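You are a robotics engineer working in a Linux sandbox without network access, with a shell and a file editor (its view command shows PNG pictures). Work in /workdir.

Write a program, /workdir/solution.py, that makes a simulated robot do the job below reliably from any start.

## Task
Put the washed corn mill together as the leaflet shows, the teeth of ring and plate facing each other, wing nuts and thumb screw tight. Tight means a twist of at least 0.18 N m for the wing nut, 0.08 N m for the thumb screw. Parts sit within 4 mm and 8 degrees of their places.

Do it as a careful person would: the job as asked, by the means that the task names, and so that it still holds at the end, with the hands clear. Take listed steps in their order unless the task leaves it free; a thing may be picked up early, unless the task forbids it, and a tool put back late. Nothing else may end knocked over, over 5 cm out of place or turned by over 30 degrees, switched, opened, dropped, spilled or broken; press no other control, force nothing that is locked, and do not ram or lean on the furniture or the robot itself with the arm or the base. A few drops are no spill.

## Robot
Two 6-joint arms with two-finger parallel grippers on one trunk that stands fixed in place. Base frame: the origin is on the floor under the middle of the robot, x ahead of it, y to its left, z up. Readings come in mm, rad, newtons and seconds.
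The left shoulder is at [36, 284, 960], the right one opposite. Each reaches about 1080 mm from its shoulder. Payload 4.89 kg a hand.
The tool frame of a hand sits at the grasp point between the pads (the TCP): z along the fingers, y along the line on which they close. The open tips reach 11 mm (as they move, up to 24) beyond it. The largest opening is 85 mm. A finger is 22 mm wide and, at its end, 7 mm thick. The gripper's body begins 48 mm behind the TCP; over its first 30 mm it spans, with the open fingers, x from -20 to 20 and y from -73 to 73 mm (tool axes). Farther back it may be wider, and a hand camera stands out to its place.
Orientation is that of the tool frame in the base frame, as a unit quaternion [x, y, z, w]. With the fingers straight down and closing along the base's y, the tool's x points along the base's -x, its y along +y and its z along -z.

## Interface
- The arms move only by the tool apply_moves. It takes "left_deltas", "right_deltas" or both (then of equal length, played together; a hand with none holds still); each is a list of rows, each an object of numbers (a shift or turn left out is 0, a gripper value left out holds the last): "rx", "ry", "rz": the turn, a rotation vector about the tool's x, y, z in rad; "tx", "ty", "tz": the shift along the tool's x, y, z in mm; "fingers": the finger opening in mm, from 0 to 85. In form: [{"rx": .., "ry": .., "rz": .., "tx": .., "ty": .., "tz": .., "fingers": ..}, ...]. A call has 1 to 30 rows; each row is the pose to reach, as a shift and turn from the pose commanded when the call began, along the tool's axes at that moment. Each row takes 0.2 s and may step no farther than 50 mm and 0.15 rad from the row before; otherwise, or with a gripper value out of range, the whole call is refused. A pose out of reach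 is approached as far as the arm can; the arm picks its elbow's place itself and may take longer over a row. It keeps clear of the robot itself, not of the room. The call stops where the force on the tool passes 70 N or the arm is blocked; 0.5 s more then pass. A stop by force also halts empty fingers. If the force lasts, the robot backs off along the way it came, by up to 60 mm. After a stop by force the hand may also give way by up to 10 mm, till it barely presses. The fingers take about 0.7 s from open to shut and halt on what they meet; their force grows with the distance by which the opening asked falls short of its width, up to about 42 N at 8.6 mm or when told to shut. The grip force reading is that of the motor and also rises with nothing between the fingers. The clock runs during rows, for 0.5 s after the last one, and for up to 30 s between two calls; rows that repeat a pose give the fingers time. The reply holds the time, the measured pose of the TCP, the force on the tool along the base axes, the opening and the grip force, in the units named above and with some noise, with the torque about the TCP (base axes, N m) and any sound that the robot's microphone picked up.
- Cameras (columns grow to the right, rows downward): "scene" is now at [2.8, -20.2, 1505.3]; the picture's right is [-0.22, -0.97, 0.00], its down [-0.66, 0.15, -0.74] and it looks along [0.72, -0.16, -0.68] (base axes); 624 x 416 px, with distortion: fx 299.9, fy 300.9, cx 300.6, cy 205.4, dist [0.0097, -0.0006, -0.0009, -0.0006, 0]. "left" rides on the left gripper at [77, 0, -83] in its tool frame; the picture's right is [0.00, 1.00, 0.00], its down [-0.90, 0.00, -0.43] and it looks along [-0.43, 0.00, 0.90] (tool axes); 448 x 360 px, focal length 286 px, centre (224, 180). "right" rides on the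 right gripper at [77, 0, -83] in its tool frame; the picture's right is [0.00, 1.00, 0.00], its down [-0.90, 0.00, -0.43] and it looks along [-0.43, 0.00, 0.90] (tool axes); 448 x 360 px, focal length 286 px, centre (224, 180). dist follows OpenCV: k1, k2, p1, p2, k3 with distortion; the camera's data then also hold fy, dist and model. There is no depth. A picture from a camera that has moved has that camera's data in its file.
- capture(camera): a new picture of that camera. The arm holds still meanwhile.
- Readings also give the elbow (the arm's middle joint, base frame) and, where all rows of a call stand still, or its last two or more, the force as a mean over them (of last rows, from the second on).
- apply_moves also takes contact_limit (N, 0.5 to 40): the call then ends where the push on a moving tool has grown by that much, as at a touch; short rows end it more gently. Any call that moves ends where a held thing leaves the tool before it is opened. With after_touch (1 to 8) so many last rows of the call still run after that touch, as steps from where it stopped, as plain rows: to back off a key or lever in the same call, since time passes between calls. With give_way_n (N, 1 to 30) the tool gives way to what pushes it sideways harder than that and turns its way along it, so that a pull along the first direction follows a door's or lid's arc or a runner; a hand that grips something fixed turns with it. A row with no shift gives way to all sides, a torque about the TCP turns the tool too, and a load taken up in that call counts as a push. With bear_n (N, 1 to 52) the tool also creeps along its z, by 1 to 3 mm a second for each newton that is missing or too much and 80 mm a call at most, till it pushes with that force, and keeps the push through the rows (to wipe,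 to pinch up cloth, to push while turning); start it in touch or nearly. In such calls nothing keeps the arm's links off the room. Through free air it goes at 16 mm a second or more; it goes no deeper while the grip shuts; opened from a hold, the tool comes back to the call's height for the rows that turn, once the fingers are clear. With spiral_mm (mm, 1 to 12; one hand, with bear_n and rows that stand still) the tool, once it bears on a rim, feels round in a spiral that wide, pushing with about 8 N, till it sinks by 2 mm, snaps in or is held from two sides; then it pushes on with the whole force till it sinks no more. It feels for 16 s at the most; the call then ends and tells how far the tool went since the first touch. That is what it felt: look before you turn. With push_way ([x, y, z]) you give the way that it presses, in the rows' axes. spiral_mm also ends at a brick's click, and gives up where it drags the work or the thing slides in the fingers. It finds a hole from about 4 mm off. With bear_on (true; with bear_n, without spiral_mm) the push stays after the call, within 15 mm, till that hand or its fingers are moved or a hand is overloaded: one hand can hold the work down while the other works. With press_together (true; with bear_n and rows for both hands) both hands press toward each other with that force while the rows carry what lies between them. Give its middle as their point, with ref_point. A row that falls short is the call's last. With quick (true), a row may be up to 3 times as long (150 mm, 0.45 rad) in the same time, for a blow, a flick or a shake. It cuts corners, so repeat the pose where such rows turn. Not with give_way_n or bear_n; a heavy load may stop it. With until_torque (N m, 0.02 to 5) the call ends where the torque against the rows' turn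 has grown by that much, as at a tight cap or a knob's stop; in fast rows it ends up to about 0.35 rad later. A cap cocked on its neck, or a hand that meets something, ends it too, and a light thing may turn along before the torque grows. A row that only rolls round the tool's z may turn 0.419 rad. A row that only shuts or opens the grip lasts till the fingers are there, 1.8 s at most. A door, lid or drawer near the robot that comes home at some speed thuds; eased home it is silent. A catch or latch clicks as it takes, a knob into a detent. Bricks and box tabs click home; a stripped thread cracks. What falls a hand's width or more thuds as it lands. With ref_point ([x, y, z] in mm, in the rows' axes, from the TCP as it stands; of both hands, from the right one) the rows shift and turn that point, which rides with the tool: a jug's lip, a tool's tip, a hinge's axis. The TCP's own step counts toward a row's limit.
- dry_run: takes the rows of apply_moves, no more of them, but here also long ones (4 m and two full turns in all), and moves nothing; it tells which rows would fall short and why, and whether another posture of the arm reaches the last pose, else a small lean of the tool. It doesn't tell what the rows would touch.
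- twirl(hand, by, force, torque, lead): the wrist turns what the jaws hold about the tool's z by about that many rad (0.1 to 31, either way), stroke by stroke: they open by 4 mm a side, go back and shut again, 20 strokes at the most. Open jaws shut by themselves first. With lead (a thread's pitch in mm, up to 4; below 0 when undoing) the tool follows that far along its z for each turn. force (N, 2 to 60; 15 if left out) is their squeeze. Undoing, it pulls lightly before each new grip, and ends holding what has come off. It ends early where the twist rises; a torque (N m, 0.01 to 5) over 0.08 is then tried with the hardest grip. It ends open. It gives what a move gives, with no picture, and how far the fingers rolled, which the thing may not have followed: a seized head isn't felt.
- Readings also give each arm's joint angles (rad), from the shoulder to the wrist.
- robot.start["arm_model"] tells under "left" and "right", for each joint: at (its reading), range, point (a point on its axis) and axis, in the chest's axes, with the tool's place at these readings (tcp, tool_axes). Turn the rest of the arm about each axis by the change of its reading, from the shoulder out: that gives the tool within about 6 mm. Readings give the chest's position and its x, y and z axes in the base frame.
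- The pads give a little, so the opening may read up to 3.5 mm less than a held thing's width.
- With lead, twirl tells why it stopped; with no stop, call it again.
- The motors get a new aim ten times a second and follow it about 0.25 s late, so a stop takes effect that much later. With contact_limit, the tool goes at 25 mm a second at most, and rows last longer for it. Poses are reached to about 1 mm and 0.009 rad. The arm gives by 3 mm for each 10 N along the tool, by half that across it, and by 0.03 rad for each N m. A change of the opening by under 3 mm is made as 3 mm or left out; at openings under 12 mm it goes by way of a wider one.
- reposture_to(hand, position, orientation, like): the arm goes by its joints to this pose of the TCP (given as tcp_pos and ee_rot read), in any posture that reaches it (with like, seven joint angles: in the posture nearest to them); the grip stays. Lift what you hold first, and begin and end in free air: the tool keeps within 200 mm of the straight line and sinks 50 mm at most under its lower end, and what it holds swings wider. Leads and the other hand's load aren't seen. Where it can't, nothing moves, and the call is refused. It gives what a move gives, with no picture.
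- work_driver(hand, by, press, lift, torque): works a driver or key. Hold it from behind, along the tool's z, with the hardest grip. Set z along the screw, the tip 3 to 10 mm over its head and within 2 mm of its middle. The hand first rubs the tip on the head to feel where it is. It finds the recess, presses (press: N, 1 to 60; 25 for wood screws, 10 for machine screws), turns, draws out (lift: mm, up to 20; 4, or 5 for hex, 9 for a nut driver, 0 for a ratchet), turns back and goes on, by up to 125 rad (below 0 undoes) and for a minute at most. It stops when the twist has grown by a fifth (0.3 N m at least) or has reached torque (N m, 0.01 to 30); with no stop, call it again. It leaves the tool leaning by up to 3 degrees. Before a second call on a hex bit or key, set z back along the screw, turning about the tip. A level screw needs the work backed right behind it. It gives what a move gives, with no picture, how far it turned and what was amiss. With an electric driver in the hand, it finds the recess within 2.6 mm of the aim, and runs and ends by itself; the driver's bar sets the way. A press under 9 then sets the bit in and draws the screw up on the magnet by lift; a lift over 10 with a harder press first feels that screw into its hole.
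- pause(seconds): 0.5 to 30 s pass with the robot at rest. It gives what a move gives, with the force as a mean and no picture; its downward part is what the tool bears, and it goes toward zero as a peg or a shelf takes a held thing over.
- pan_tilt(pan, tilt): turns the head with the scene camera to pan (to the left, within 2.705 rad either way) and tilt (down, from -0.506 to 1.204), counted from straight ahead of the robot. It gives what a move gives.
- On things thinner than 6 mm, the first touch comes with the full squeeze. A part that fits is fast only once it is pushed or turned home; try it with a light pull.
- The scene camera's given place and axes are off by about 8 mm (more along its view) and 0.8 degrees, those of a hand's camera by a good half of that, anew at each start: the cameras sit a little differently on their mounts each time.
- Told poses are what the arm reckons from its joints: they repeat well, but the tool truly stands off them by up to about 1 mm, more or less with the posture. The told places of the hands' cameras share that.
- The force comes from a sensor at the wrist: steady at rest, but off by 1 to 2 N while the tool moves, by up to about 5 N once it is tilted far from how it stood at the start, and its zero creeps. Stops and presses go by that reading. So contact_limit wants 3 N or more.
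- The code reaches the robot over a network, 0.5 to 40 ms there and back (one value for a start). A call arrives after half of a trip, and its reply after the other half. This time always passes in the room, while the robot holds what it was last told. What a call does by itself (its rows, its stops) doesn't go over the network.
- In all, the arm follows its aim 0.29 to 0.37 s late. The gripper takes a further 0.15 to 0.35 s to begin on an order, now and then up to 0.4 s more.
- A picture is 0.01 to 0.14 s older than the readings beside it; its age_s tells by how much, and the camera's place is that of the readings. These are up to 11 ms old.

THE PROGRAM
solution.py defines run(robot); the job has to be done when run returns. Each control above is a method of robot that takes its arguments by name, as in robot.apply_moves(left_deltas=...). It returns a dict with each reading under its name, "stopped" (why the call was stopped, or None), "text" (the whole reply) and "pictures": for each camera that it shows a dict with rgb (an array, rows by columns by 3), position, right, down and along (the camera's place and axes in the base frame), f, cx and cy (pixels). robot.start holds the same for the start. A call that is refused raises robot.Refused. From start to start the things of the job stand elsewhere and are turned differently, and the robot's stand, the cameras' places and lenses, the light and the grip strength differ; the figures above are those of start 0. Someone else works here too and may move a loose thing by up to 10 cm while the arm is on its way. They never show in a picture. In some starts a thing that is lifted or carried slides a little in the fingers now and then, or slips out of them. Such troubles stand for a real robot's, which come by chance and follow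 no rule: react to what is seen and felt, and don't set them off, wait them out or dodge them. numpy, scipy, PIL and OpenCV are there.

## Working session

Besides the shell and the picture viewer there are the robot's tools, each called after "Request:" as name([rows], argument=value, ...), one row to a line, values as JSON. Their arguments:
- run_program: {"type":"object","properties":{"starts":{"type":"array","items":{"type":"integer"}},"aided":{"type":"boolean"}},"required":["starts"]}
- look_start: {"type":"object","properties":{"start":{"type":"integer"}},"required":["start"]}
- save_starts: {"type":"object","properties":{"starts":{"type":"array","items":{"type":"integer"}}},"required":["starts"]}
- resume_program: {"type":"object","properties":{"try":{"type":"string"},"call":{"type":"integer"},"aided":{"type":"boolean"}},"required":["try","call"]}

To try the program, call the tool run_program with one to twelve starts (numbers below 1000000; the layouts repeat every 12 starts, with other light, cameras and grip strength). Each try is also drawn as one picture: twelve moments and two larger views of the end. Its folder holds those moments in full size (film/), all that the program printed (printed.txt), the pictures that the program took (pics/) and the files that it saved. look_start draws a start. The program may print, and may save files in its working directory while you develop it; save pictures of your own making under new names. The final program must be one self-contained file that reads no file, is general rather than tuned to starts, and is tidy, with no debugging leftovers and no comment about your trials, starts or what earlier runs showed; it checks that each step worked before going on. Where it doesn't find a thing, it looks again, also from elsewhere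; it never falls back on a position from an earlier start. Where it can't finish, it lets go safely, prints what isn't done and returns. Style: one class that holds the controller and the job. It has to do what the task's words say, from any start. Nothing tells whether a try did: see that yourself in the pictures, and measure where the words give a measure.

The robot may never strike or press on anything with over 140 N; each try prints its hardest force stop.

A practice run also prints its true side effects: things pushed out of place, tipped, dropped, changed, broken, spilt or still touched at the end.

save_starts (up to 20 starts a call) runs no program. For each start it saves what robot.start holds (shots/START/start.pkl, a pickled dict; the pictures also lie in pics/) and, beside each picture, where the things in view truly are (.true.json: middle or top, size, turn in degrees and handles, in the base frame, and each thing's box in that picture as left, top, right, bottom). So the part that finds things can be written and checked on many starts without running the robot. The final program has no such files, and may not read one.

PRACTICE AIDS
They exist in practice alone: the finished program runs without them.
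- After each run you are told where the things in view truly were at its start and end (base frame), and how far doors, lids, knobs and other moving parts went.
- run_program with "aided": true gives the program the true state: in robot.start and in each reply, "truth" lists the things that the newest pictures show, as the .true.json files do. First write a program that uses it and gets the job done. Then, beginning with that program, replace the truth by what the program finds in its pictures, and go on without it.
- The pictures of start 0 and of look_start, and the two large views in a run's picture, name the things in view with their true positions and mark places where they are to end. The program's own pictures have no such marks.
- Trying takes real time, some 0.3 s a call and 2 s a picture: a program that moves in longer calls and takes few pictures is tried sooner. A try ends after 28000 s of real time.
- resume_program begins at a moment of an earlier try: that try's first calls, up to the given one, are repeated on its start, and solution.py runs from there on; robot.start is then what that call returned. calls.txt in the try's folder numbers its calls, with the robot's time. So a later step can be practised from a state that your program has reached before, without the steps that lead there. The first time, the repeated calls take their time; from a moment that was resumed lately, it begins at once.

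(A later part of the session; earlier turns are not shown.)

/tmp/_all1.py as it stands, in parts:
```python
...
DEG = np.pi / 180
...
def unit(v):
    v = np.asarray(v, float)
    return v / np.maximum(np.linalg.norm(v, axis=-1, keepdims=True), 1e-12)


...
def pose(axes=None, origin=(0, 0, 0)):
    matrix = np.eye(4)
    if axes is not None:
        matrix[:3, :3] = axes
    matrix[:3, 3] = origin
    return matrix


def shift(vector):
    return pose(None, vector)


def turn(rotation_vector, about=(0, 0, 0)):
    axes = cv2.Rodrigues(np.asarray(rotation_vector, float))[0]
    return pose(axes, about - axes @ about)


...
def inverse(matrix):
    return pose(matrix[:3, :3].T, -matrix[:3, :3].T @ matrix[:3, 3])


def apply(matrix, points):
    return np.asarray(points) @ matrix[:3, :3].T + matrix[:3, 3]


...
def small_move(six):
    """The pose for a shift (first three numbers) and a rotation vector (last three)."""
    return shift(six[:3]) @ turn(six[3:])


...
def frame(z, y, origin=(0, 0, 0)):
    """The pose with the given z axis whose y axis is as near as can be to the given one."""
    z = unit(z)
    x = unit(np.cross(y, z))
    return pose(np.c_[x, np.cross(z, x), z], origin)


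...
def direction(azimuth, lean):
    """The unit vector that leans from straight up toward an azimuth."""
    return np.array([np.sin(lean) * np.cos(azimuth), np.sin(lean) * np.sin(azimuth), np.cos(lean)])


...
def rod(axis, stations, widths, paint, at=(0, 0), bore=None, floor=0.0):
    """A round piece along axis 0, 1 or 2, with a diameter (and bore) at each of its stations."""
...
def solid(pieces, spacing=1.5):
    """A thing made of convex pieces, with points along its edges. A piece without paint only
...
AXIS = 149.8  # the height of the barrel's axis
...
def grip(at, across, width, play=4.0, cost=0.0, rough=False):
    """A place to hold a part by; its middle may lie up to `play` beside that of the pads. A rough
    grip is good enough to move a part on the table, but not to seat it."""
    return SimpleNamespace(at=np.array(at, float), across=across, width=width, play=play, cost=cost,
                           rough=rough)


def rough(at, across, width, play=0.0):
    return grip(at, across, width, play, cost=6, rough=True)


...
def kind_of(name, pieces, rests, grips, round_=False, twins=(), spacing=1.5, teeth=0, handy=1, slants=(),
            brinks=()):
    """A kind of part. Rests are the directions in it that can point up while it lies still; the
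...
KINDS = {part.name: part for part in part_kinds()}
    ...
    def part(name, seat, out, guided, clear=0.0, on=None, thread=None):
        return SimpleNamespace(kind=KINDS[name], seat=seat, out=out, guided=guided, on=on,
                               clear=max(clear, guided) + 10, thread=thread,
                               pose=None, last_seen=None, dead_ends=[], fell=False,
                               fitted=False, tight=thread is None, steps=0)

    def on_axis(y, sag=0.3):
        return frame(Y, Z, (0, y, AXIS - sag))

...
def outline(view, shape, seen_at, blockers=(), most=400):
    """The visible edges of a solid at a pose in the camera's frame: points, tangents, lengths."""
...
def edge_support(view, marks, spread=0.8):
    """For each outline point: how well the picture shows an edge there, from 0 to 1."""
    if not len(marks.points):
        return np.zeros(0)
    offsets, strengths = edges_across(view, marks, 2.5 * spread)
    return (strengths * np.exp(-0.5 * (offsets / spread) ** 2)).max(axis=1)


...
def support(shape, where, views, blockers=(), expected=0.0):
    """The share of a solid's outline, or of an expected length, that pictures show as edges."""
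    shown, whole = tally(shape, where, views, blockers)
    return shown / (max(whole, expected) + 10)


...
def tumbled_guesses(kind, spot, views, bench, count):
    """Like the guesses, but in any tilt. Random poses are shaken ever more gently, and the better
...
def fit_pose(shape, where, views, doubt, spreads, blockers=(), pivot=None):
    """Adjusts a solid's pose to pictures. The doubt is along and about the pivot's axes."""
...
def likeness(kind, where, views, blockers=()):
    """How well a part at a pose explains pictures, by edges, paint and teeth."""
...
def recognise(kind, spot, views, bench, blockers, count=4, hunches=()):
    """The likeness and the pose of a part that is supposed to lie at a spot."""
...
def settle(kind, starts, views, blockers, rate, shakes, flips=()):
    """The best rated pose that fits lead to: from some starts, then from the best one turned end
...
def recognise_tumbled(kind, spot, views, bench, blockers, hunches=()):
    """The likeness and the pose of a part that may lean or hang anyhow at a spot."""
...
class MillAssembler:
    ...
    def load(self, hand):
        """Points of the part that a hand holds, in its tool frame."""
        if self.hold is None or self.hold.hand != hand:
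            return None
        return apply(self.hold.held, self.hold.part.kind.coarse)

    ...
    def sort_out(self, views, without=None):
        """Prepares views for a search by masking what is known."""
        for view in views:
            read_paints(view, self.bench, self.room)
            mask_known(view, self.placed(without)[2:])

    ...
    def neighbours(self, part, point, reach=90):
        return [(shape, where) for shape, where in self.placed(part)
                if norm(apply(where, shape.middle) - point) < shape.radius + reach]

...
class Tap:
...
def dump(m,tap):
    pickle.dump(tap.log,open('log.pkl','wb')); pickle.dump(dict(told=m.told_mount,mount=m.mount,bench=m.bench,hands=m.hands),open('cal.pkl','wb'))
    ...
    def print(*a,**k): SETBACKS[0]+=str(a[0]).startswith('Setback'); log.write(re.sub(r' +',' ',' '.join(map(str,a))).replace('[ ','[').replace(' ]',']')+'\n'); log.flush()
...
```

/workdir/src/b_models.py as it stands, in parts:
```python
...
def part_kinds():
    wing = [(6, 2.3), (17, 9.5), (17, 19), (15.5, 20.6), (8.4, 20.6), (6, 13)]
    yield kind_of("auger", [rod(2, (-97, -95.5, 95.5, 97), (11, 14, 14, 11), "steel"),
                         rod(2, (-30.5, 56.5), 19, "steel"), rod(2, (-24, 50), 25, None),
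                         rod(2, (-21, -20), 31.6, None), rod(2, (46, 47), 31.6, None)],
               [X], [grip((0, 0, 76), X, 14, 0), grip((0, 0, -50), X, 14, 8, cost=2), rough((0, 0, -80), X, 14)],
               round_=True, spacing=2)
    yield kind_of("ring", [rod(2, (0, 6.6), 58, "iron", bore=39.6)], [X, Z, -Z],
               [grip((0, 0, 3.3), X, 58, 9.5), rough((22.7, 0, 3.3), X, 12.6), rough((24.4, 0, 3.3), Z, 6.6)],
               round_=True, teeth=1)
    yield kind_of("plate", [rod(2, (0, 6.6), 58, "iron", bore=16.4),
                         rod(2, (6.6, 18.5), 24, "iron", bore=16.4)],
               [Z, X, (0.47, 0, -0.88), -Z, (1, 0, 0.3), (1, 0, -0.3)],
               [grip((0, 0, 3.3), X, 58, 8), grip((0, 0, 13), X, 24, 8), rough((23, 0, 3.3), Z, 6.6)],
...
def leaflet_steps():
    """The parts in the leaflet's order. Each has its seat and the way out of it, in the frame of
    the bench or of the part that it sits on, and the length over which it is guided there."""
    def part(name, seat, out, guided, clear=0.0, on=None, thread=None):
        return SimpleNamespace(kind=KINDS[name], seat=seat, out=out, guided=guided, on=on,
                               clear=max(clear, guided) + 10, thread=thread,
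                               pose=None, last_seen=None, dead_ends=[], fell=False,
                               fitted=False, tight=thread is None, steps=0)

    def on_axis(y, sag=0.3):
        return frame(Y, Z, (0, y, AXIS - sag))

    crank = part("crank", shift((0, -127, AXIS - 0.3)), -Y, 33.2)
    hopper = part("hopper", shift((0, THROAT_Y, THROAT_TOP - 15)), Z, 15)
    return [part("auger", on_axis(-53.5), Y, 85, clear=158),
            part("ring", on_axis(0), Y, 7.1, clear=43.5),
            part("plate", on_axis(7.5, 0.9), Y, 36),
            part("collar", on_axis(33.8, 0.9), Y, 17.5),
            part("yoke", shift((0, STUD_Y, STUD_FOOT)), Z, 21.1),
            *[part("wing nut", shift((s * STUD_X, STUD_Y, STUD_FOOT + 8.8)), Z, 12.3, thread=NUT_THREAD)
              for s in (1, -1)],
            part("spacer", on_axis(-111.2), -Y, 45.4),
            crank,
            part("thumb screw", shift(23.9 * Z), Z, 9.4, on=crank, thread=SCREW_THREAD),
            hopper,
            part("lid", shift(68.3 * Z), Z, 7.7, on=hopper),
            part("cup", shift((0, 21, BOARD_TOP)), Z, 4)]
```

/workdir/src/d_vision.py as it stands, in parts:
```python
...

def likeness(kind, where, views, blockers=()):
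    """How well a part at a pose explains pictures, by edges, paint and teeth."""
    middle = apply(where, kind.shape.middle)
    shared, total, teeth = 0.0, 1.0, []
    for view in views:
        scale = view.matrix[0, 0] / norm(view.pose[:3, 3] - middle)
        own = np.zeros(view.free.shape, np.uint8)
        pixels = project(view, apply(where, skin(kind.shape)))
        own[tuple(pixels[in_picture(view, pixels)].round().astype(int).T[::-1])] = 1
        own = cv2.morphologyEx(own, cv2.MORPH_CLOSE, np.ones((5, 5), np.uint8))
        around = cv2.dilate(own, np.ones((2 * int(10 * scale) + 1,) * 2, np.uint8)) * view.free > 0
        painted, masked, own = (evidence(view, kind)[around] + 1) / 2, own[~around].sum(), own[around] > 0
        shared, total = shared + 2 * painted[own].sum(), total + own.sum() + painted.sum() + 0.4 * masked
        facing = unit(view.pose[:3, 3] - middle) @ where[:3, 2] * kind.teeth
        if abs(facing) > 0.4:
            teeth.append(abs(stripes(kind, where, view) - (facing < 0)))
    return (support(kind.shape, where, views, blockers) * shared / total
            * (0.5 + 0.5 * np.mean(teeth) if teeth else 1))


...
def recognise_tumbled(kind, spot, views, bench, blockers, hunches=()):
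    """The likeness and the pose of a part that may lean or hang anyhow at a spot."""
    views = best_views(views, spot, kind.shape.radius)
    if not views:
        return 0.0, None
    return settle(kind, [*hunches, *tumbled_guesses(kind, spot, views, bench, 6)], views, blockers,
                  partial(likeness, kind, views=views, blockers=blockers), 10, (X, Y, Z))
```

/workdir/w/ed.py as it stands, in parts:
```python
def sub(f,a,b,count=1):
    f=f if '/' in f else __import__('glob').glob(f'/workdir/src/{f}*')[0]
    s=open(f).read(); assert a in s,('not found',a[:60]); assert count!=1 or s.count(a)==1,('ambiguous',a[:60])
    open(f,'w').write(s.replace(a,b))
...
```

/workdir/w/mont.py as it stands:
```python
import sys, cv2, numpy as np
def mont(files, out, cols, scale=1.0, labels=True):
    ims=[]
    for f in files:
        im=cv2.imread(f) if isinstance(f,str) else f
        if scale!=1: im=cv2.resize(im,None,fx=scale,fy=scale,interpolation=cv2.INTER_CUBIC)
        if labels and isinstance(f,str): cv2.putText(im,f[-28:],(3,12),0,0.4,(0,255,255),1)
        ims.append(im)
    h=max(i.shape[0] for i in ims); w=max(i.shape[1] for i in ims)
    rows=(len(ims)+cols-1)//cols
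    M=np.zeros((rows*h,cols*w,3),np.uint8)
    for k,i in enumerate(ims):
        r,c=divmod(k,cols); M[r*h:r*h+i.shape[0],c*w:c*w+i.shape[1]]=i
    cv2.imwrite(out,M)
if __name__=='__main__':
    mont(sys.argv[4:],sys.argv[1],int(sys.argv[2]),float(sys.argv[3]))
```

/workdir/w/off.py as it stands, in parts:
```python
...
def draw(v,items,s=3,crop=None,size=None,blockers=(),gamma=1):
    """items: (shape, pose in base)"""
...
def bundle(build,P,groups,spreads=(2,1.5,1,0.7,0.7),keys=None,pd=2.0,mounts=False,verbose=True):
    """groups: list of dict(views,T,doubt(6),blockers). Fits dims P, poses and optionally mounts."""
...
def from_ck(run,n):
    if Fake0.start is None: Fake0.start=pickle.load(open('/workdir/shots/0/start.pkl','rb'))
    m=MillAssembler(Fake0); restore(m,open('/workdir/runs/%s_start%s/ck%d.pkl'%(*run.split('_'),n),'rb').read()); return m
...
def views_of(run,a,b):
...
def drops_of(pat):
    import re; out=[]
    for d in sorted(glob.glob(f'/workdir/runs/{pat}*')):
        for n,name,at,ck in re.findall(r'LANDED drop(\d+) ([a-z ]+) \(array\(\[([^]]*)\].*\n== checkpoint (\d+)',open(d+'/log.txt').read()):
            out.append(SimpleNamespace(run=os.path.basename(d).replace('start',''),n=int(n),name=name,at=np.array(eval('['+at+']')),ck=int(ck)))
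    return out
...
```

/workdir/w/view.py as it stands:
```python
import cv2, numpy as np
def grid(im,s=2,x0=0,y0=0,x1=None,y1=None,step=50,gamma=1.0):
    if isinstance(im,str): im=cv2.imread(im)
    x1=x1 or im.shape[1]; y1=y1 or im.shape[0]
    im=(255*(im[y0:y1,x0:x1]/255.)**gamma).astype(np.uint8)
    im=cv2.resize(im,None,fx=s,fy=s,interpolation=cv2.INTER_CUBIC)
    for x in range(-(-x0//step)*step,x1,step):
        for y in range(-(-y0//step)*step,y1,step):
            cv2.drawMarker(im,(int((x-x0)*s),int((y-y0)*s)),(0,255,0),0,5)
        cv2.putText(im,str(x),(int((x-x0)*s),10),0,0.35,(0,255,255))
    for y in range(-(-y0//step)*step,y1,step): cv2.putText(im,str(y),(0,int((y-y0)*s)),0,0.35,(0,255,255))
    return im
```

View /workdir/w/a.png

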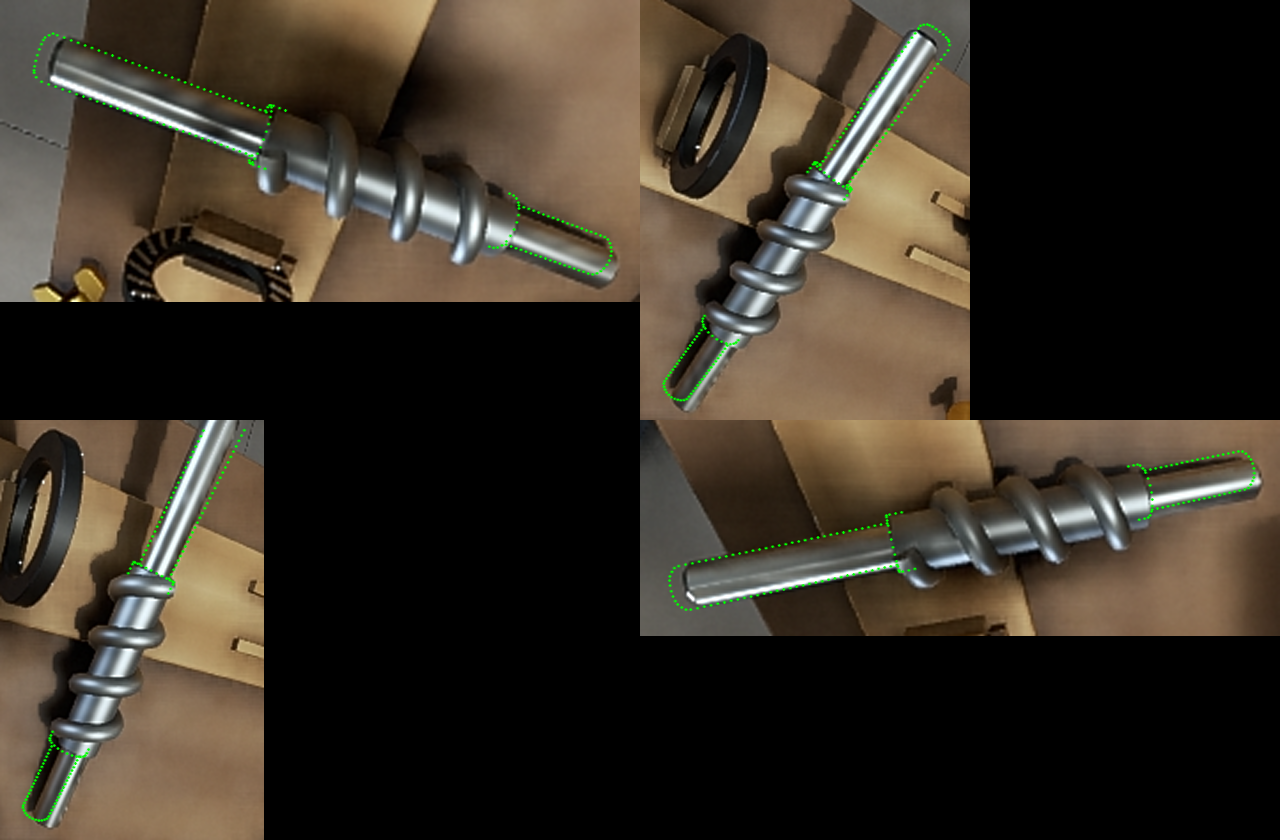

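```bash
cd /workdir && cat > w/e1.py <<'E'
exec(open('/workdir/w/off.py').read())
m=from_ck('031_87',44); p=m.parts[0]; k=p.kind
V=views_of('031_87',44,73)[:4]
m.sort_out(V,p); spot=apply(p.pose,k.shape.middle); bl=m.neighbours(p,spot)
print([t for t in V[0].e['truth'] if 'auger' in t['name']]); print([unit(v.pose[:3,3]-spot).round(2) for v in V],[v.hand for v in V])
w=frame(unit([.98,-.09,-.19]),Z,(704,-54,764)); R=np.random.default_rng(0); best=(0,w)
for i in range(150):
    q=fit_pose(k.shape,best[1]@small_move(R.normal(size=6)*(2,2,3,.03,.03,0)),V,(2,2,2,.03,.03,.03),(2,1.2,.8),bl); s=support(k.shape,q,V,bl)
    if s>best[0]: best=s,q; print(i,q[:3,3],q[:3,2],round(s,3),round(likeness(k,q,V,bl),3))
q=best[1]
ims=[draw(v,[(k.shape,q)],size=(640,300)) for v in V]
H=np.zeros((600,1280,3),np.uint8)
for i,im in enumerate(ims): H[i//2*300:i//2*300+im.shape[0],i%2*640:i%2*640+im.shape[1]]=im[:300,:640]
cv2.imwrite('w/a.png',H)
E
OMP_NUM_THREADS=1 python w/e1.py
```

```text
[{'name': 'feed auger', 'centre': [704.0, -54.0, 764.0], 'size': [188.0, 31.0, 32.0], 'yaw': 175.0, 'tilt': 17, 'foot_top_z': [729.0, 799.0]}]
[array([0.03, 0.47, 0.88]), array([-0.04, -0.49,  0.87]), array([ 0.08, -0.51,  0.86]), array([0.21, 0.45, 0.87])] ['right', 'right', 'right', 'right']
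0 [703.21 -55.21 763.13] [ 0.97 -0.12 -0.22] 0.478 0.382
3 [703.19 -55.22 763.1 ] [ 0.97 -0.12 -0.22] 0.479 0.382
5 [703.31 -56.54 760.77] [ 0.98 -0.1  -0.19] 0.507 0.391
9 [703.84 -56.59 760.66] [ 0.98 -0.1  -0.19] 0.508 0.392
10 [703.46 -57.54 758.97] [ 0.98 -0.09 -0.18] 0.527 0.384
15 [702.7  -58.46 757.42] [ 0.99 -0.08 -0.15] 0.536 0.367
20 [702.7  -58.45 757.41] [ 0.99 -0.08 -0.15] 0.536 0.367
41 [702.72 -58.46 757.44] [ 0.99 -0.08 -0.15] 0.537 0.367
```

View /workdir/w/a.png

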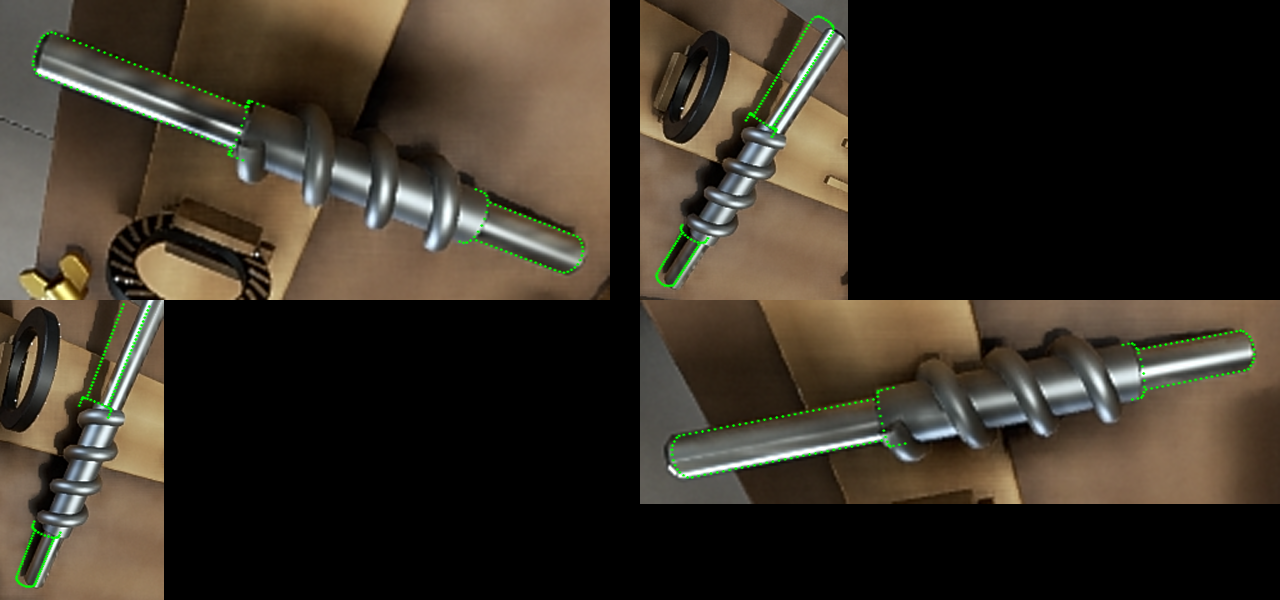

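```bash
cd /workdir && cat > w/e1.py <<'E'
exec(open('/workdir/w/off.py').read())
m=from_ck('031_87',44); p=m.parts[0]; k=p.kind
V=views_of('031_87',44,73)[:4]
m.sort_out(V,p); spot=apply(p.pose,k.shape.middle); bl=m.neighbours(p,spot)
for t in (8,10,12,14,17,20):
  for z in (762,765,768):
    w=frame(direction(-5*DEG,(90+t)*DEG),Z,(704,-54,z))
    q=fit_pose(k.shape,w,V,(2,2,2,.03,.03,.03),(2,1.2,.8),bl); s=support(k.shape,q,V,bl)
    print(t,z,q[:3,3],q[:3,2],round(s,3),round(likeness(k,q,V,bl),3),np.array([support(k.shape,q,[v],bl) for v in V]))
E
OMP_NUM_THREADS=1 python w/e1.py
```

```text
8 762 [703.39 -54.27 761.66] [ 0.98 -0.06 -0.18] 0.45 0.353 [0.41 0.47 0.47 0.42]
8 765 [704.01 -55.18 763.21] [ 0.98 -0.08 -0.16] 0.515 0.414 [0.56 0.42 0.45 0.59]
8 768 [707.26 -53.89 765.43] [ 0.98 -0.1  -0.19] 0.455 0.366 [0.54 0.36 0.35 0.54]
10 762 [703.4  -54.25 761.66] [ 0.98 -0.06 -0.18] 0.451 0.354 [0.41 0.47 0.47 0.42]
10 765 [703.94 -54.31 764.71] [ 0.98 -0.09 -0.17] 0.489 0.405 [0.54 0.41 0.41 0.55]
10 768 [704.27 -53.55 766.05] [ 0.98 -0.1  -0.19] 0.46 0.374 [0.52 0.34 0.39 0.55]
12 762 [703.11 -54.06 762.23] [ 0.97 -0.09 -0.22] 0.38 0.302 [0.41 0.35 0.32 0.41]
12 765 [703.61 -52.62 764.59] [ 0.97 -0.08 -0.22] 0.408 0.323 [0.38 0.39 0.43 0.39]
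12 768 [704.12 -53.66 765.83] [ 0.98 -0.1  -0.19] 0.456 0.371 [0.54 0.34 0.35 0.55]
14 762 [702.96 -54.29 761.78] [ 0.96 -0.1  -0.25] 0.385 0.297 [0.41 0.35 0.33 0.41]
14 765 [703.04 -53.66 762.83] [ 0.97 -0.1  -0.23] 0.369 0.29 [0.41 0.31 0.3  0.41]
14 768 [703.65 -52.61 764.59] [ 0.97 -0.08 -0.22] 0.41 0.325 [0.38 0.4  0.44 0.39]
17 762 [702.77 -54.29 761.76] [ 0.96 -0.1  -0.25] 0.391 0.302 [0.42 0.35 0.34 0.42]
17 765 [702.79 -54.28 761.78] [ 0.96 -0.1  -0.25] 0.388 0.3 [0.41 0.35 0.34 0.42]
17 768 [702.86 -54.21 762.17] [ 0.96 -0.1  -0.25] 0.372 0.288 [0.4  0.32 0.32 0.41]
20 762 [702.73 -54.28 761.7 ] [ 0.96 -0.1  -0.25] 0.391 0.301 [0.42 0.35 0.34 0.42]
20 765 [702.87 -55.16 766.6 ] [ 0.95 -0.08 -0.31] 0.26 0.194 [0.25 0.29 0.29 0.2 ]
20 768 [703.1  -56.2  769.02] [ 0.94 -0.07 -0.33] 0.28 0.201 [0.29 0.29 0.29 0.23]
```

```bash
cd /workdir && python - <<'E'
import glob,json,collections
S=collections.defaultdict(collections.Counter)
for f in glob.glob('shots/*/pics/*.true.json'):
    d=json.load(open(f)); d=d if isinstance(d,list) else d.get('things',d)
    for t in d: S[t['name']][tuple(t['size'])]+=1
for k,v in S.items(): print(k,dict(v.most_common(4)))
E
cat > w/e2.py <<'E'
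exec(open('/workdir/w/off.py').read())
import re
G=[]; k=KINDS['auger']
for d in sorted(glob.glob('runs/03[01]*')+glob.glob('runs/026_start3[6-9]')):
    run=os.path.basename(d).replace('start',''); cks=[int(x) for x in re.findall(r'checkpoint (\d+)',open(d+'/log.txt').read())]
    try: m=from_ck(run,cks[0]); V=views_of(run,cks[0],cks[1])[:2]
    except Exception as e: print(run,e); continue
    p=m.parts[0]
    if p.pose is None: continue
    t=[t for t in V[0].e['truth'] if 'auger' in t['name']]
    if not t: continue
    t=t[0]; w=p.pose.copy(); w[:3,3]=t['centre']; m.sort_out(V,p); bl=m.neighbours(p,w[:3,3])
    R=np.random.default_rng(0); best=(0,w)
    for i in range(30):
        s0=best[1]@small_move(R.normal(size=6)*(0,0,0,.04,.04,0)); s0[:3,3]=t['centre']
        q=fit_pose(k.shape,s0,V,(.3,.3,.3,.03,.03,.03),(3,2,1.2,.8),bl); s=likeness(k,q,V,bl)
        if s>best[0]: best=s,q
    print(run,t['centre'],t.get('tilt'),best[1][:3,3]-t['centre'],best[1][:3,2],round(best[0],2),flush=True)
    G.append(dict(run=run,ck=cks[0],ck2=cks[1],T=best[1]))
pickle.dump(G,open('/tmp/augers.pkl','wb'))
E
OMP_NUM_THREADS=1 python w/e2.py
```

```text
feed auger {(188.0, 31.0, 32.0): 78}
grinding ring {(7.0, 58.0, 58.0): 78}
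grinding plate {(18.0, 58.0, 58.0): 78}
brass collar {(16.0, 21.0, 22.0): 78}
yoke {(53.0, 128.0, 37.0): 78}
nylon spacer {(12.0, 26.0, 27.0): 75}
crank {(78.0, 26.0, 137.0): 78}
hopper {(96.0, 96.0, 76.0): 78}
wooden hopper lid {(100.0, 98.0, 35.0): 78}
small enamel cup {(60.0, 57.0, 35.0): 78}
wing nut {(34.0, 15.0, 21.0): 150}
thumb screw {(24.0, 13.0, 29.0): 69}
new brass impeller {(52.0, 52.0, 24.0): 12}
scrap tray {(120.0, 100.0, 22.0): 3}
026_36 [774.0, 169.0, 756.0] 157 [-0.09 -0.3   0.44] [-0.04 -1.   -0.  ] 0.37
026_37 [676.0, 335.0, 764.0] 3 [ 0.37 -0.15  0.01] [0.01 1.   0.01] 0.31
026_38 [676.0, -65.0, 764.0] 3 [ 0.03  0.11 -0.32] [-0.    1.    0.06] 0.26
026_39 [704.0, -54.0, 764.0] 17 [-0.16  0.24 -0.07] [ 0.97 -0.11 -0.21] 0.36
030_72 [774.0, 169.0, 756.0] 157 [-0.12  0.22 -0.4 ] [0.03 1.   0.03] 0.27
030_73 [676.0, 335.0, 764.0] 3 [-0.28 -0.22 -0.45] [-0.    1.   -0.01] 0.36
030_79 [676.0, 135.0, 764.0] 3 [ 0.09  0.03 -0.29] [0. 1. 0.] 0.39
030_81 [676.0, 35.0, 764.0] 3 [-0.27  0.41 -0.09] [0. 1. 0.] 0.42
030_82 [652.0, 104.0, 764.0] 12 [-0.25  0.04 -0.39] [-0.34 -0.94  0.07] 0.25
031_84 [774.0, 169.0, 756.0] 157 [0. 0. 0.] [-0.02 -0.9   0.44] 0
031_85 [676.0, 335.0, 764.0] 3 [-0.19 -0.04 -0.35] [-0.  1.  0.] 0.44
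031_86 [676.0, -65.0, 764.0] 3 [-0.69 -0.1  -0.7 ] [ 0.01  1.   -0.01] 0.41
031_87 [704.0, -54.0, 764.0] 17 [-0.17 -0.51  0.11] [ 0.97 -0.11 -0.21] 0.37
031_88 [351.0, 564.0, 764.0] 0 [ 0.09  0.2  -0.61] [-0.66  0.75  0.02] 0.33
```

```bash
cd /workdir && cat > w/e3.py <<'E'
exec(open('/workdir/w/off.py').read())
G=[g for g in pickle.load(open('/tmp/augers.pkl','rb')) if g['run'] not in('031_84','030_72','030_82')]
for g in G:
    g['views']=views_of(g['run'],g['ck'],g['ck2'])[:3]; g['doubt']=[1,1,1,.03,.03,.001]; g['T0']=g['T'].copy()
def build(P):
    return solid([rod(2,(P['a'],P['a']+P['c'],P['b']-P['c'],P['b']),(P['e'],P['d'],P['d'],P['e']),'steel'),rod(2,(P['s'],P['t']),P['D'],'steel'),rod(2,(-24,50),25,None),rod(2, (-21, -20), 31.6, None), rod(2, (46, 47), 31.6, None)])
P=dict(a=-94,b=94,c=1.5,e=11,d=13.8,s=-29.5,t=55,D=19)
for i in range(3): P=bundle(build,P,G,spreads=(2,1.5,1,.7),pd=1)
sh=build(P)
for g in G: print(g['run'],(g['T']-g['T0'])[:3,3],np.array([support(sh,g['T'],[v]) for v in g['views']]))
ims=[draw(g['views'][i],[(sh,g['T'])],size=(426,300)) for g,i in zip(G[:1]+G[3:],(0,1,2,0,2,1))]
H=np.zeros((600,1280,3),np.uint8)
for i,im in enumerate(ims): H[i//3*300:i//3*300+im.shape[0],i%3*426:i%3*426+im.shape[1]]=im[:300,:426]
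cv2.imwrite('w/a.png',H)
E
OMP_NUM_THREADS=1 python w/e3.py
```

```text
score 0.588 a=-93.3(±0.6), b=94.1(±0.6), c=-0.1(±0.6), e=11.8(±1.0), d=11.7, s=-30.3(±0.3), t=53.6(±0.3), D=18.3
score 0.590 a=-93.4(±0.6), b=94.1(±0.6), c=-0.1(±0.6), e=11.9(±1.0), d=11.7, s=-30.3(±0.3), t=53.6(±0.3), D=18.4
score 0.591 a=-93.4(±0.3), b=94.2(±0.3), c=-0.0(±1.0), e=11.7, d=11.6(±1.0), s=-30.3(±0.3), t=53.6(±0.3), D=18.4
026_36 [-0.61  0.5  -0.76] [0.44 0.54 0.51]
026_37 [-1.65 -0.47 -1.16] [0.64 0.62 0.46]
026_38 [-1.   -1.15 -2.75] [0.62 0.45 0.32]
026_39 [-0.24  0.38  0.56] [0.62 0.59 0.25]
030_73 [-0.63  0.28  0.76] [0.69 0.61 0.51]
030_79 [-0.88  0.03 -0.56] [0.72 0.61 0.32]
030_81 [-0.97  0.18 -0.74] [0.69 0.61 0.38]
031_85 [-1.06 -0.26 -0.62] [0.74 0.68 0.42]
031_86 [-1.38  1.53 -0.1 ] [0.7  0.54 0.44]
031_87 [-0.01 -0.25  1.81] [0.61 0.61 0.57]
031_88 [-0.21 -0.54  0.63] [0.62 0.65 0.44]
```

View /workdir/w/a.png

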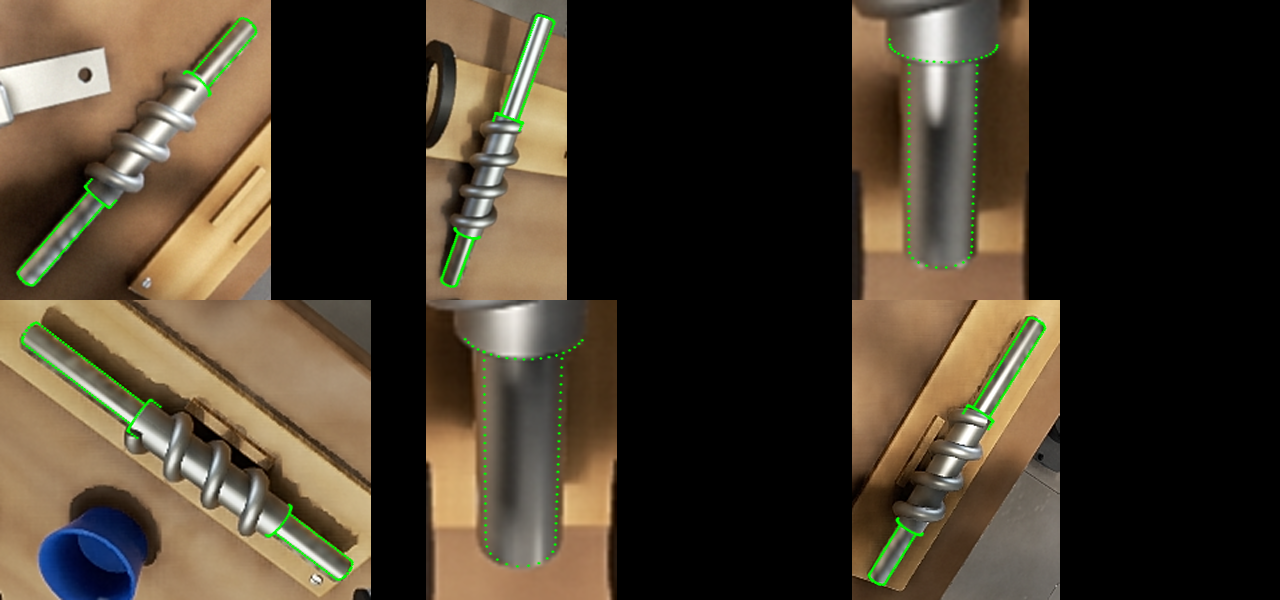

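```bash
cd /workdir && cat > w/e3.py <<'E'
exec(open('/workdir/w/off.py').read())
G=[g for g in pickle.load(open('/tmp/augers.pkl','rb')) if g['run'] not in('031_84','030_72','030_82')]
for g in G:
    g['views']=views_of(g['run'],g['ck'],g['ck2'])[:3]; g['T0']=g['T'].copy()
def build(P):
    return solid([rod(2,(P['a'],P['b']),P['d'],'steel'),rod(2,(P['s'],P['t']),P['D'],'steel'),rod(2,(-24,47.5),25,None),rod(2, (-21, -20), 31.6, None), rod(2, (43.5, 44.5), 31.6, None)])
for d in (11.2,11.7,12.2,12.7,13.2,13.8):
    sh=build(dict(a=-93.6,b=94.1,d=d,s=-30.3,t=53.6,D=18.4)); S=[]; E=[]
    for g in G:
        R=np.random.default_rng(0); best=(0,g['T0'])
        for i in range(10):
            q=fit_pose(sh,best[1]@small_move(R.normal(size=6)*(1,1,1,.02,.02,0)*(i>0)),g['views'],(2,2,2,.03,.03,.03),(2,1.2,.8)); s=np.array([support(sh,q,[v]) for v in g['views']])
            if s.mean()>best[0]: best=s.mean(),q,s
        S.append(best[2]); E.append((best[1]-g['T0'])[:3,3])
    print(d,np.mean(S,0),np.mean(E,0),np.std(E,0),flush=True)
E
OMP_NUM_THREADS=1 python w/e3.py
```

```text
11.2 [0.6  0.58 0.42] [-0.7   0.02 -0.23] [0.63 0.49 1.02]
11.7 [0.62 0.59 0.44] [-0.65  0.08 -0.4 ] [0.63 0.63 0.97]
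12.2 [0.59 0.55 0.48] [-0.65  0.   -0.32] [0.46 0.6  1.09]
12.7 [0.54 0.53 0.5 ] [-0.4   0.03 -0.14] [0.4  0.62 1.16]
13.2 [0.59 0.5  0.51] [-0.19  0.02  0.  ] [0.31 0.63 1.1 ]
13.8 [0.62 0.49 0.52] [-0.08  0.09 -0.18] [0.31 0.65 1.25]
```

```bash
cd /workdir && cat w/ed.py && python - <<'E'
import sys; sys.path.insert(0,'w')
from ed import *
sub('b_','''    yield kind_of("auger", [rod(2, (-97, -95.5, 95.5, 97), (11, 14, 14, 11), "steel"),
                         rod(2, (-30.5, 56.5), 19, "steel"), rod(2, (-24, 50), 25, None),
                         rod(2, (-21, -20), 31.6, None), rod(2, (46, 47), 31.6, None)],
               [X], [grip((0, 0, 76), X, 14, 0), grip((0, 0, -50), X, 14, 8, cost=2), rough((0, 0, -80), X, 14)],''','''    yield kind_of("auger", [rod(2, (-93.8, 94.2), 13.6, "steel"),
                         rod(2, (-30.3, 53.6), 18.6, "steel"), rod(2, (-24, 47.5), 25, None),
                         rod(2, (-21, -20), 31.6, None), rod(2, (43.5, 44.5), 31.6, None)],
               [X], [grip((0, 0, 73), X, 14, 0), grip((0, 0, -50), X, 14, 8, cost=2), rough((0, 0, -77), X, 14)],''')
sub('b_','part("auger", on_axis(-53.5), Y, 85, clear=158)','part("auger", on_axis(-50.5), Y, 82, clear=153)')
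E
cat > w/e4.py <<'E'
exec(open('/workdir/w/off.py').read())
import re
k=KINDS['auger']
def ends(k,w,V,bl):
    a=b=0
    for v in V:
        mk=outline(v,k.shape,inverse(v.pose)@w,bl); e=np.abs(mk.points[:,2])>93; a+=(edge_support(v,mk,1.2)*e)@mk.lengths; b+=e@mk.lengths
    return a/(b+3)
for d in sorted(glob.glob('runs/03[01]*')+glob.glob('runs/026_start*')):
    run=os.path.basename(d).replace('start',''); cks=[int(x) for x in re.findall(r'checkpoint (\d+)',open(d+'/log.txt').read())]
    try: m=from_ck(run,cks[0]); V=views_of(run,cks[0],cks[1])[:2]
    except Exception as e: continue
    p=m.parts[0]; t=[t for t in V[0].e['truth'] if 'auger' in t['name']]
    if p.pose is None or not t: continue
    t=t[0]; spot=p.pose[:3,3]; m.sort_out(V,p); bl=m.neighbours(p,spot)
    s,w=recognise(k,spot,V,m.bench,bl,3,[p.pose])
    if w is None: print(run,'none'); continue
    s2,w2=recognise_tumbled(k,spot,V,m.bench,bl,[w])
    s3,w3=settle(k,[w2@shift(23.3*Z)@turn(np.pi*X)],V,bl,partial(likeness,k,views=V,blockers=bl),0)
    print(run,'%.2f %.2f flip %.2f'%(s,s2,s3),(w[:3,3]-t['centre']).round(),(w2[:3,3]-t['centre']).round(),'ends %.2f %.2f'%(ends(k,w2,V,bl),ends(k,w3,V,bl)),flush=True)
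E
OMP_NUM_THREADS=1 python w/e4.py
```

```text
def sub(f,a,b,count=1):
    f=f if '/' in f else __import__('glob').glob(f'/workdir/src/{f}*')[0]
    s=open(f).read(); assert a in s,('not found',a[:60]); assert count!=1 or s.count(a)==1,('ambiguous',a[:60])
    open(f,'w').write(s.replace(a,b))
def cut(f,a,b,new=''):
    """replace from the start of a up to the start of b"""
    f=f if '/' in f else __import__('glob').glob(f'/workdir/src/{f}*')[0]
    s=open(f).read(); i=s.index(a); j=s.index(b,i+1) if b else len(s)
    open(f,'w').write(s[:i]+new+s[j:]); return s[i:j]
026_36 0.45 0.46 flip 0.33 [-0. -1.  0.] [-0. -1.  0.] ends 0.39 0.16
026_37 0.39 0.39 flip 0.26 [-1. -0. -1.] [-1. -0. -1.] ends 0.58 0.13
026_38 0.37 0.38 flip 0.21 [-0. -1. -4.] [-0. -0. -4.] ends 0.64 0.12
026_39 0.45 0.44 flip 0.33 [-0.  1.  1.] [-0.  1.  1.] ends 0.50 0.19
026_40 0.51 0.51 flip 0.34 [ 0. -0. -1.] [ 0. -1. -1.] ends 0.71 0.17
026_44 0.47 0.47 flip 0.37 [ 0.  0. -1.] [ 0.  0. -1.] ends 0.70 0.23
026_46 0.45 0.45 flip 0.32 [-3. -0. -3.] [-3. -0. -3.] ends 0.57 0.12
026_47 0.57 0.47 flip 0.33 [ 1.  1. -2.] [ 1.  2. -4.] ends 0.53 0.25
030_72 0.41 0.41 flip 0.30 [-0. -1. -1.] [-0. -1. -1.] ends 0.55 0.11
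030_73 0.45 0.44 flip 0.29 [-0.  0. -0.] [-0.  0. -0.] ends 0.65 0.15
030_79 0.44 0.46 flip 0.39 [-0. -0. -1.] [-0. -0. -1.] ends 0.64 0.32
030_81 0.50 0.50 flip 0.38 [-0.  1. -0.] [-0.  1. -0.] ends 0.52 0.17
030_82 0.34 0.34 flip 0.25 [-2.  1. -4.] [-2.  1. -4.] ends 0.53 0.11
031_84 none
031_85 0.51 0.52 flip 0.38 [-0. -0. -0.] [-0. -0. -0.] ends 0.61 0.15
031_86 0.50 0.50 flip 0.37 [-1.  1. -1.] [-1.  1. -1.] ends 0.59 0.16
031_87 0.28 0.46 flip 0.38 [-11.  -3.  -3.] [0. 0. 2.] ends 0.63 0.18
031_88 0.44 0.43 flip 0.28 [ 1. -0. -1.] [ 0. -1. -2.] ends 0.64 0.17
```

```bash
cd /workdir && python - <<'E'
import sys; sys.path.insert(0,'w')
from ed import *
sub('d_','''def likeness(kind, where, views, blockers=()):
    """How well a part at a pose explains pictures, by edges, paint and teeth."""''','''def ends_shown(shape, where, views, blockers):
    """How well pictures show the two ends of a shaft, 0 to 1."""
    shown, whole = 3.0, 6.0
    for view in views:
        marks = outline(view, shape, inverse(view.pose) @ where, blockers)
        lengths = marks.lengths * (np.abs(marks.points[:, 2]) > 0.9 * shape.radius)
        shown, whole = shown + edge_support(view, marks, 1.2) @ lengths, whole + lengths.sum()
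    return shown / whole


def likeness(kind, where, views, blockers=()):
    """How well a part at a pose explains pictures, by edges, paint, teeth and the ends of a shaft."""''')
sub('d_','''            * (0.5 + 0.5 * np.mean(teeth) if teeth else 1))''','''            * (0.5 + 0.5 * np.mean(teeth) if teeth else 1)
            * (0.6 + 0.7 * ends_shown(kind.shape, where, views, blockers) if kind.name == "auger" else 1))''')
sub('d_','''    return settle(kind, [*hunches, *tumbled_guesses(kind, spot, views, bench, 6)], views, blockers,
                  partial(likeness, kind, views=views, blockers=blockers), 10, (X, Y, Z))''','''    rate = partial(likeness, kind, views=views, blockers=blockers)
    best = settle(kind, [*hunches, *tumbled_guesses(kind, spot, views, bench, 6)], views, blockers, rate, 10, (X, Y, Z))
    if kind.name == "auger":
        slid = [best[1] @ shift(along * Z) @ turn(flip * X) for along in range(-24, 25, 6) for flip in (0, np.pi)]
        best = settle(kind, slid, views, blockers, rate, 4)
    return best''')
sub('b_','part("spacer", on_axis(-111.2), -Y, 45.4)','part("spacer", on_axis(-111.2), -Y, 41, clear=45)')
sub('b_','crank = part("crank", shift((0, -127, AXIS - 0.3)), -Y, 33.2)','crank = part("crank", shift((0, -127, AXIS - 0.3)), -Y, 29, clear=33)')
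E
OMP_NUM_THREADS=1 python w/e4.py; grep -h -B3 "checkpoint" runs/031_start8[4568]/log.txt | grep -c . ; for r in 84 85 86 88; do awk '/^#####/{p=$2} /inspect/&&(p=="auger"||p=="spacer"||p=="crank"||p=="plate"||p=="collar"){print p, $0}' runs/031_start$r/log.txt | cut -c1-70; done
```

```text
026_36 0.43 0.43 flip 0.26 [-0. -1.  0.] [-1. -1. -1.] ends 0.53 0.17
026_37 0.39 0.40 flip 0.21 [-1. -0. -1.] [-1. -0. -1.] ends 0.59 0.13
026_38 0.38 0.38 flip 0.19 [-0. -1. -4.] [-0. -0. -4.] ends 0.64 0.13
026_39 0.45 0.45 flip 0.28 [-0.  1.  1.] [-0.  0.  0.] ends 0.55 0.19
026_40 0.57 0.57 flip 0.27 [ 0. -0. -1.] [ 0. -0. -1.] ends 0.68 0.18
026_44 0.51 0.52 flip 0.33 [ 0.  0. -1.] [ 0.  0. -1.] ends 0.69 0.22
026_46 0.46 0.47 flip 0.24 [-3. -0. -3.] [-3. -0. -3.] ends 0.59 0.12
026_47 0.62 0.48 flip 0.30 [ 1.  1. -2.] [ 1.  2. -4.] ends 0.54 0.26
030_72 0.41 0.41 flip 0.23 [-0. -1. -1.] [-0. -1. -1.] ends 0.57 0.11
030_73 0.46 0.47 flip 0.23 [-0.  0. -0.] [-0.  0. -0.] ends 0.66 0.15
030_79 0.47 0.49 flip 0.36 [-0. -0. -1.] [-0. -0. -1.] ends 0.64 0.34
030_81 0.52 0.52 flip 0.31 [-0.  1. -0.] [-0.  1. -0.] ends 0.54 0.17
030_82 0.33 0.32 flip 0.16 [-2.  1. -4.] [-2.  1. -4.] ends 0.50 0.11
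031_84 none
031_85 0.54 0.55 flip 0.27 [-0. -0. -0.] [-0. -0. -0.] ends 0.60 0.18
031_86 0.53 0.53 flip 0.29 [-1.  1. -1.] [-1.  1. -1.] ends 0.59 0.16
031_87 0.23 0.48 flip 0.36 [-11.  -3.  -3.] [0. 0. 2.] ends 0.62 0.18
031_88 0.49 0.47 flip 0.22 [ 1. -0. -1.] [ 0. -1. -2.] ends 0.65 0.17
565
auger  inspect 2 0.53 0.53 mill 0.55 [-0.05 0.16 -1.01] [0.28 -0. 0.21
plate  inspect 2 0.54 0.54 mill 0.56 [0.37 -0.81 -1.6] [-0.73 0. 0.06]
collar  inspect 2 0.72 0.72 mill 0.53 [-0.27 -0.6 -0.52] [-1.75 0.01 -
spacer  inspect 2 0.56 0.56 mill 0.58 [0.58 0.44 -0.27] [5.86 -0.02 1.
crank  inspect 2 0.56 0.56 mill 0.6 [-0.03 -0.62 -0.25] [1.13 0.45 -0.
auger  inspect 2 0.62 0.62 mill 0.61 [0.15 -0.12 -0.12] [-0.6 0. 0.11]
plate  inspect 2 0.67 0.67 mill 0.65 [0.06 -0.32 -0.66] [-0.86 0. 0.4]
collar  inspect 2 0.79 0.79 mill 0.59 [0.32 -0.34 -0.58] [-1.67 0. -0.
spacer  inspect 2 0.8 0.8 mill 0.63 [0.23 0.24 -0.22] [0.91 -0. 0.55] 
crank  inspect 2 0.68 0.68 mill 0.71 [0.09 0.02 -0.24] [0.92 -0.68 -0.
auger  inspect 2 0.66 0.66 mill 0.61 [-0.29 -0.61 -0.25] [0.04 -0. 0.1
plate  inspect 2 0.61 0.61 mill 0.62 [0.2 -0.29 -1.05] [-0.7 0. -0.42]
collar  inspect 2 0.75 0.75 mill 0.55 [-0.07 -0.38 -0.41] [-0.86 0. 0.
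spacer  inspect 2 0.83 0.83 mill 0.61 [0.08 0.14 -0.43] [-0.96 0. -0.4
crank  inspect 2 0.66 0.66 mill 0.69 [0.07 -0.04 -0.27] [0.96 -0.18 -0
auger  inspect 2 0.55 0.55 mill 0.62 [-0. 0.06 -0.11] [-0.33 -0.33 0.0
plate  inspect 2 0.65 0.65 mill 0.62 [-0.23 -0.29 -0.89] [-0.27 -0.27 
collar  inspect 2 0.75 0.75 mill 0.59 [-0.45 -0.42 -0.3] [-0.94 -0.94 
spacer  inspect 2 0.67 0.67 mill 0.62 [0.23 -0.36 0.02] [1.17 1.17 -0.
crank  inspect 2 0.67 0.67 mill 0.69 [-0.16 -0.82 -0.62] [1.36 0.23 -0
```

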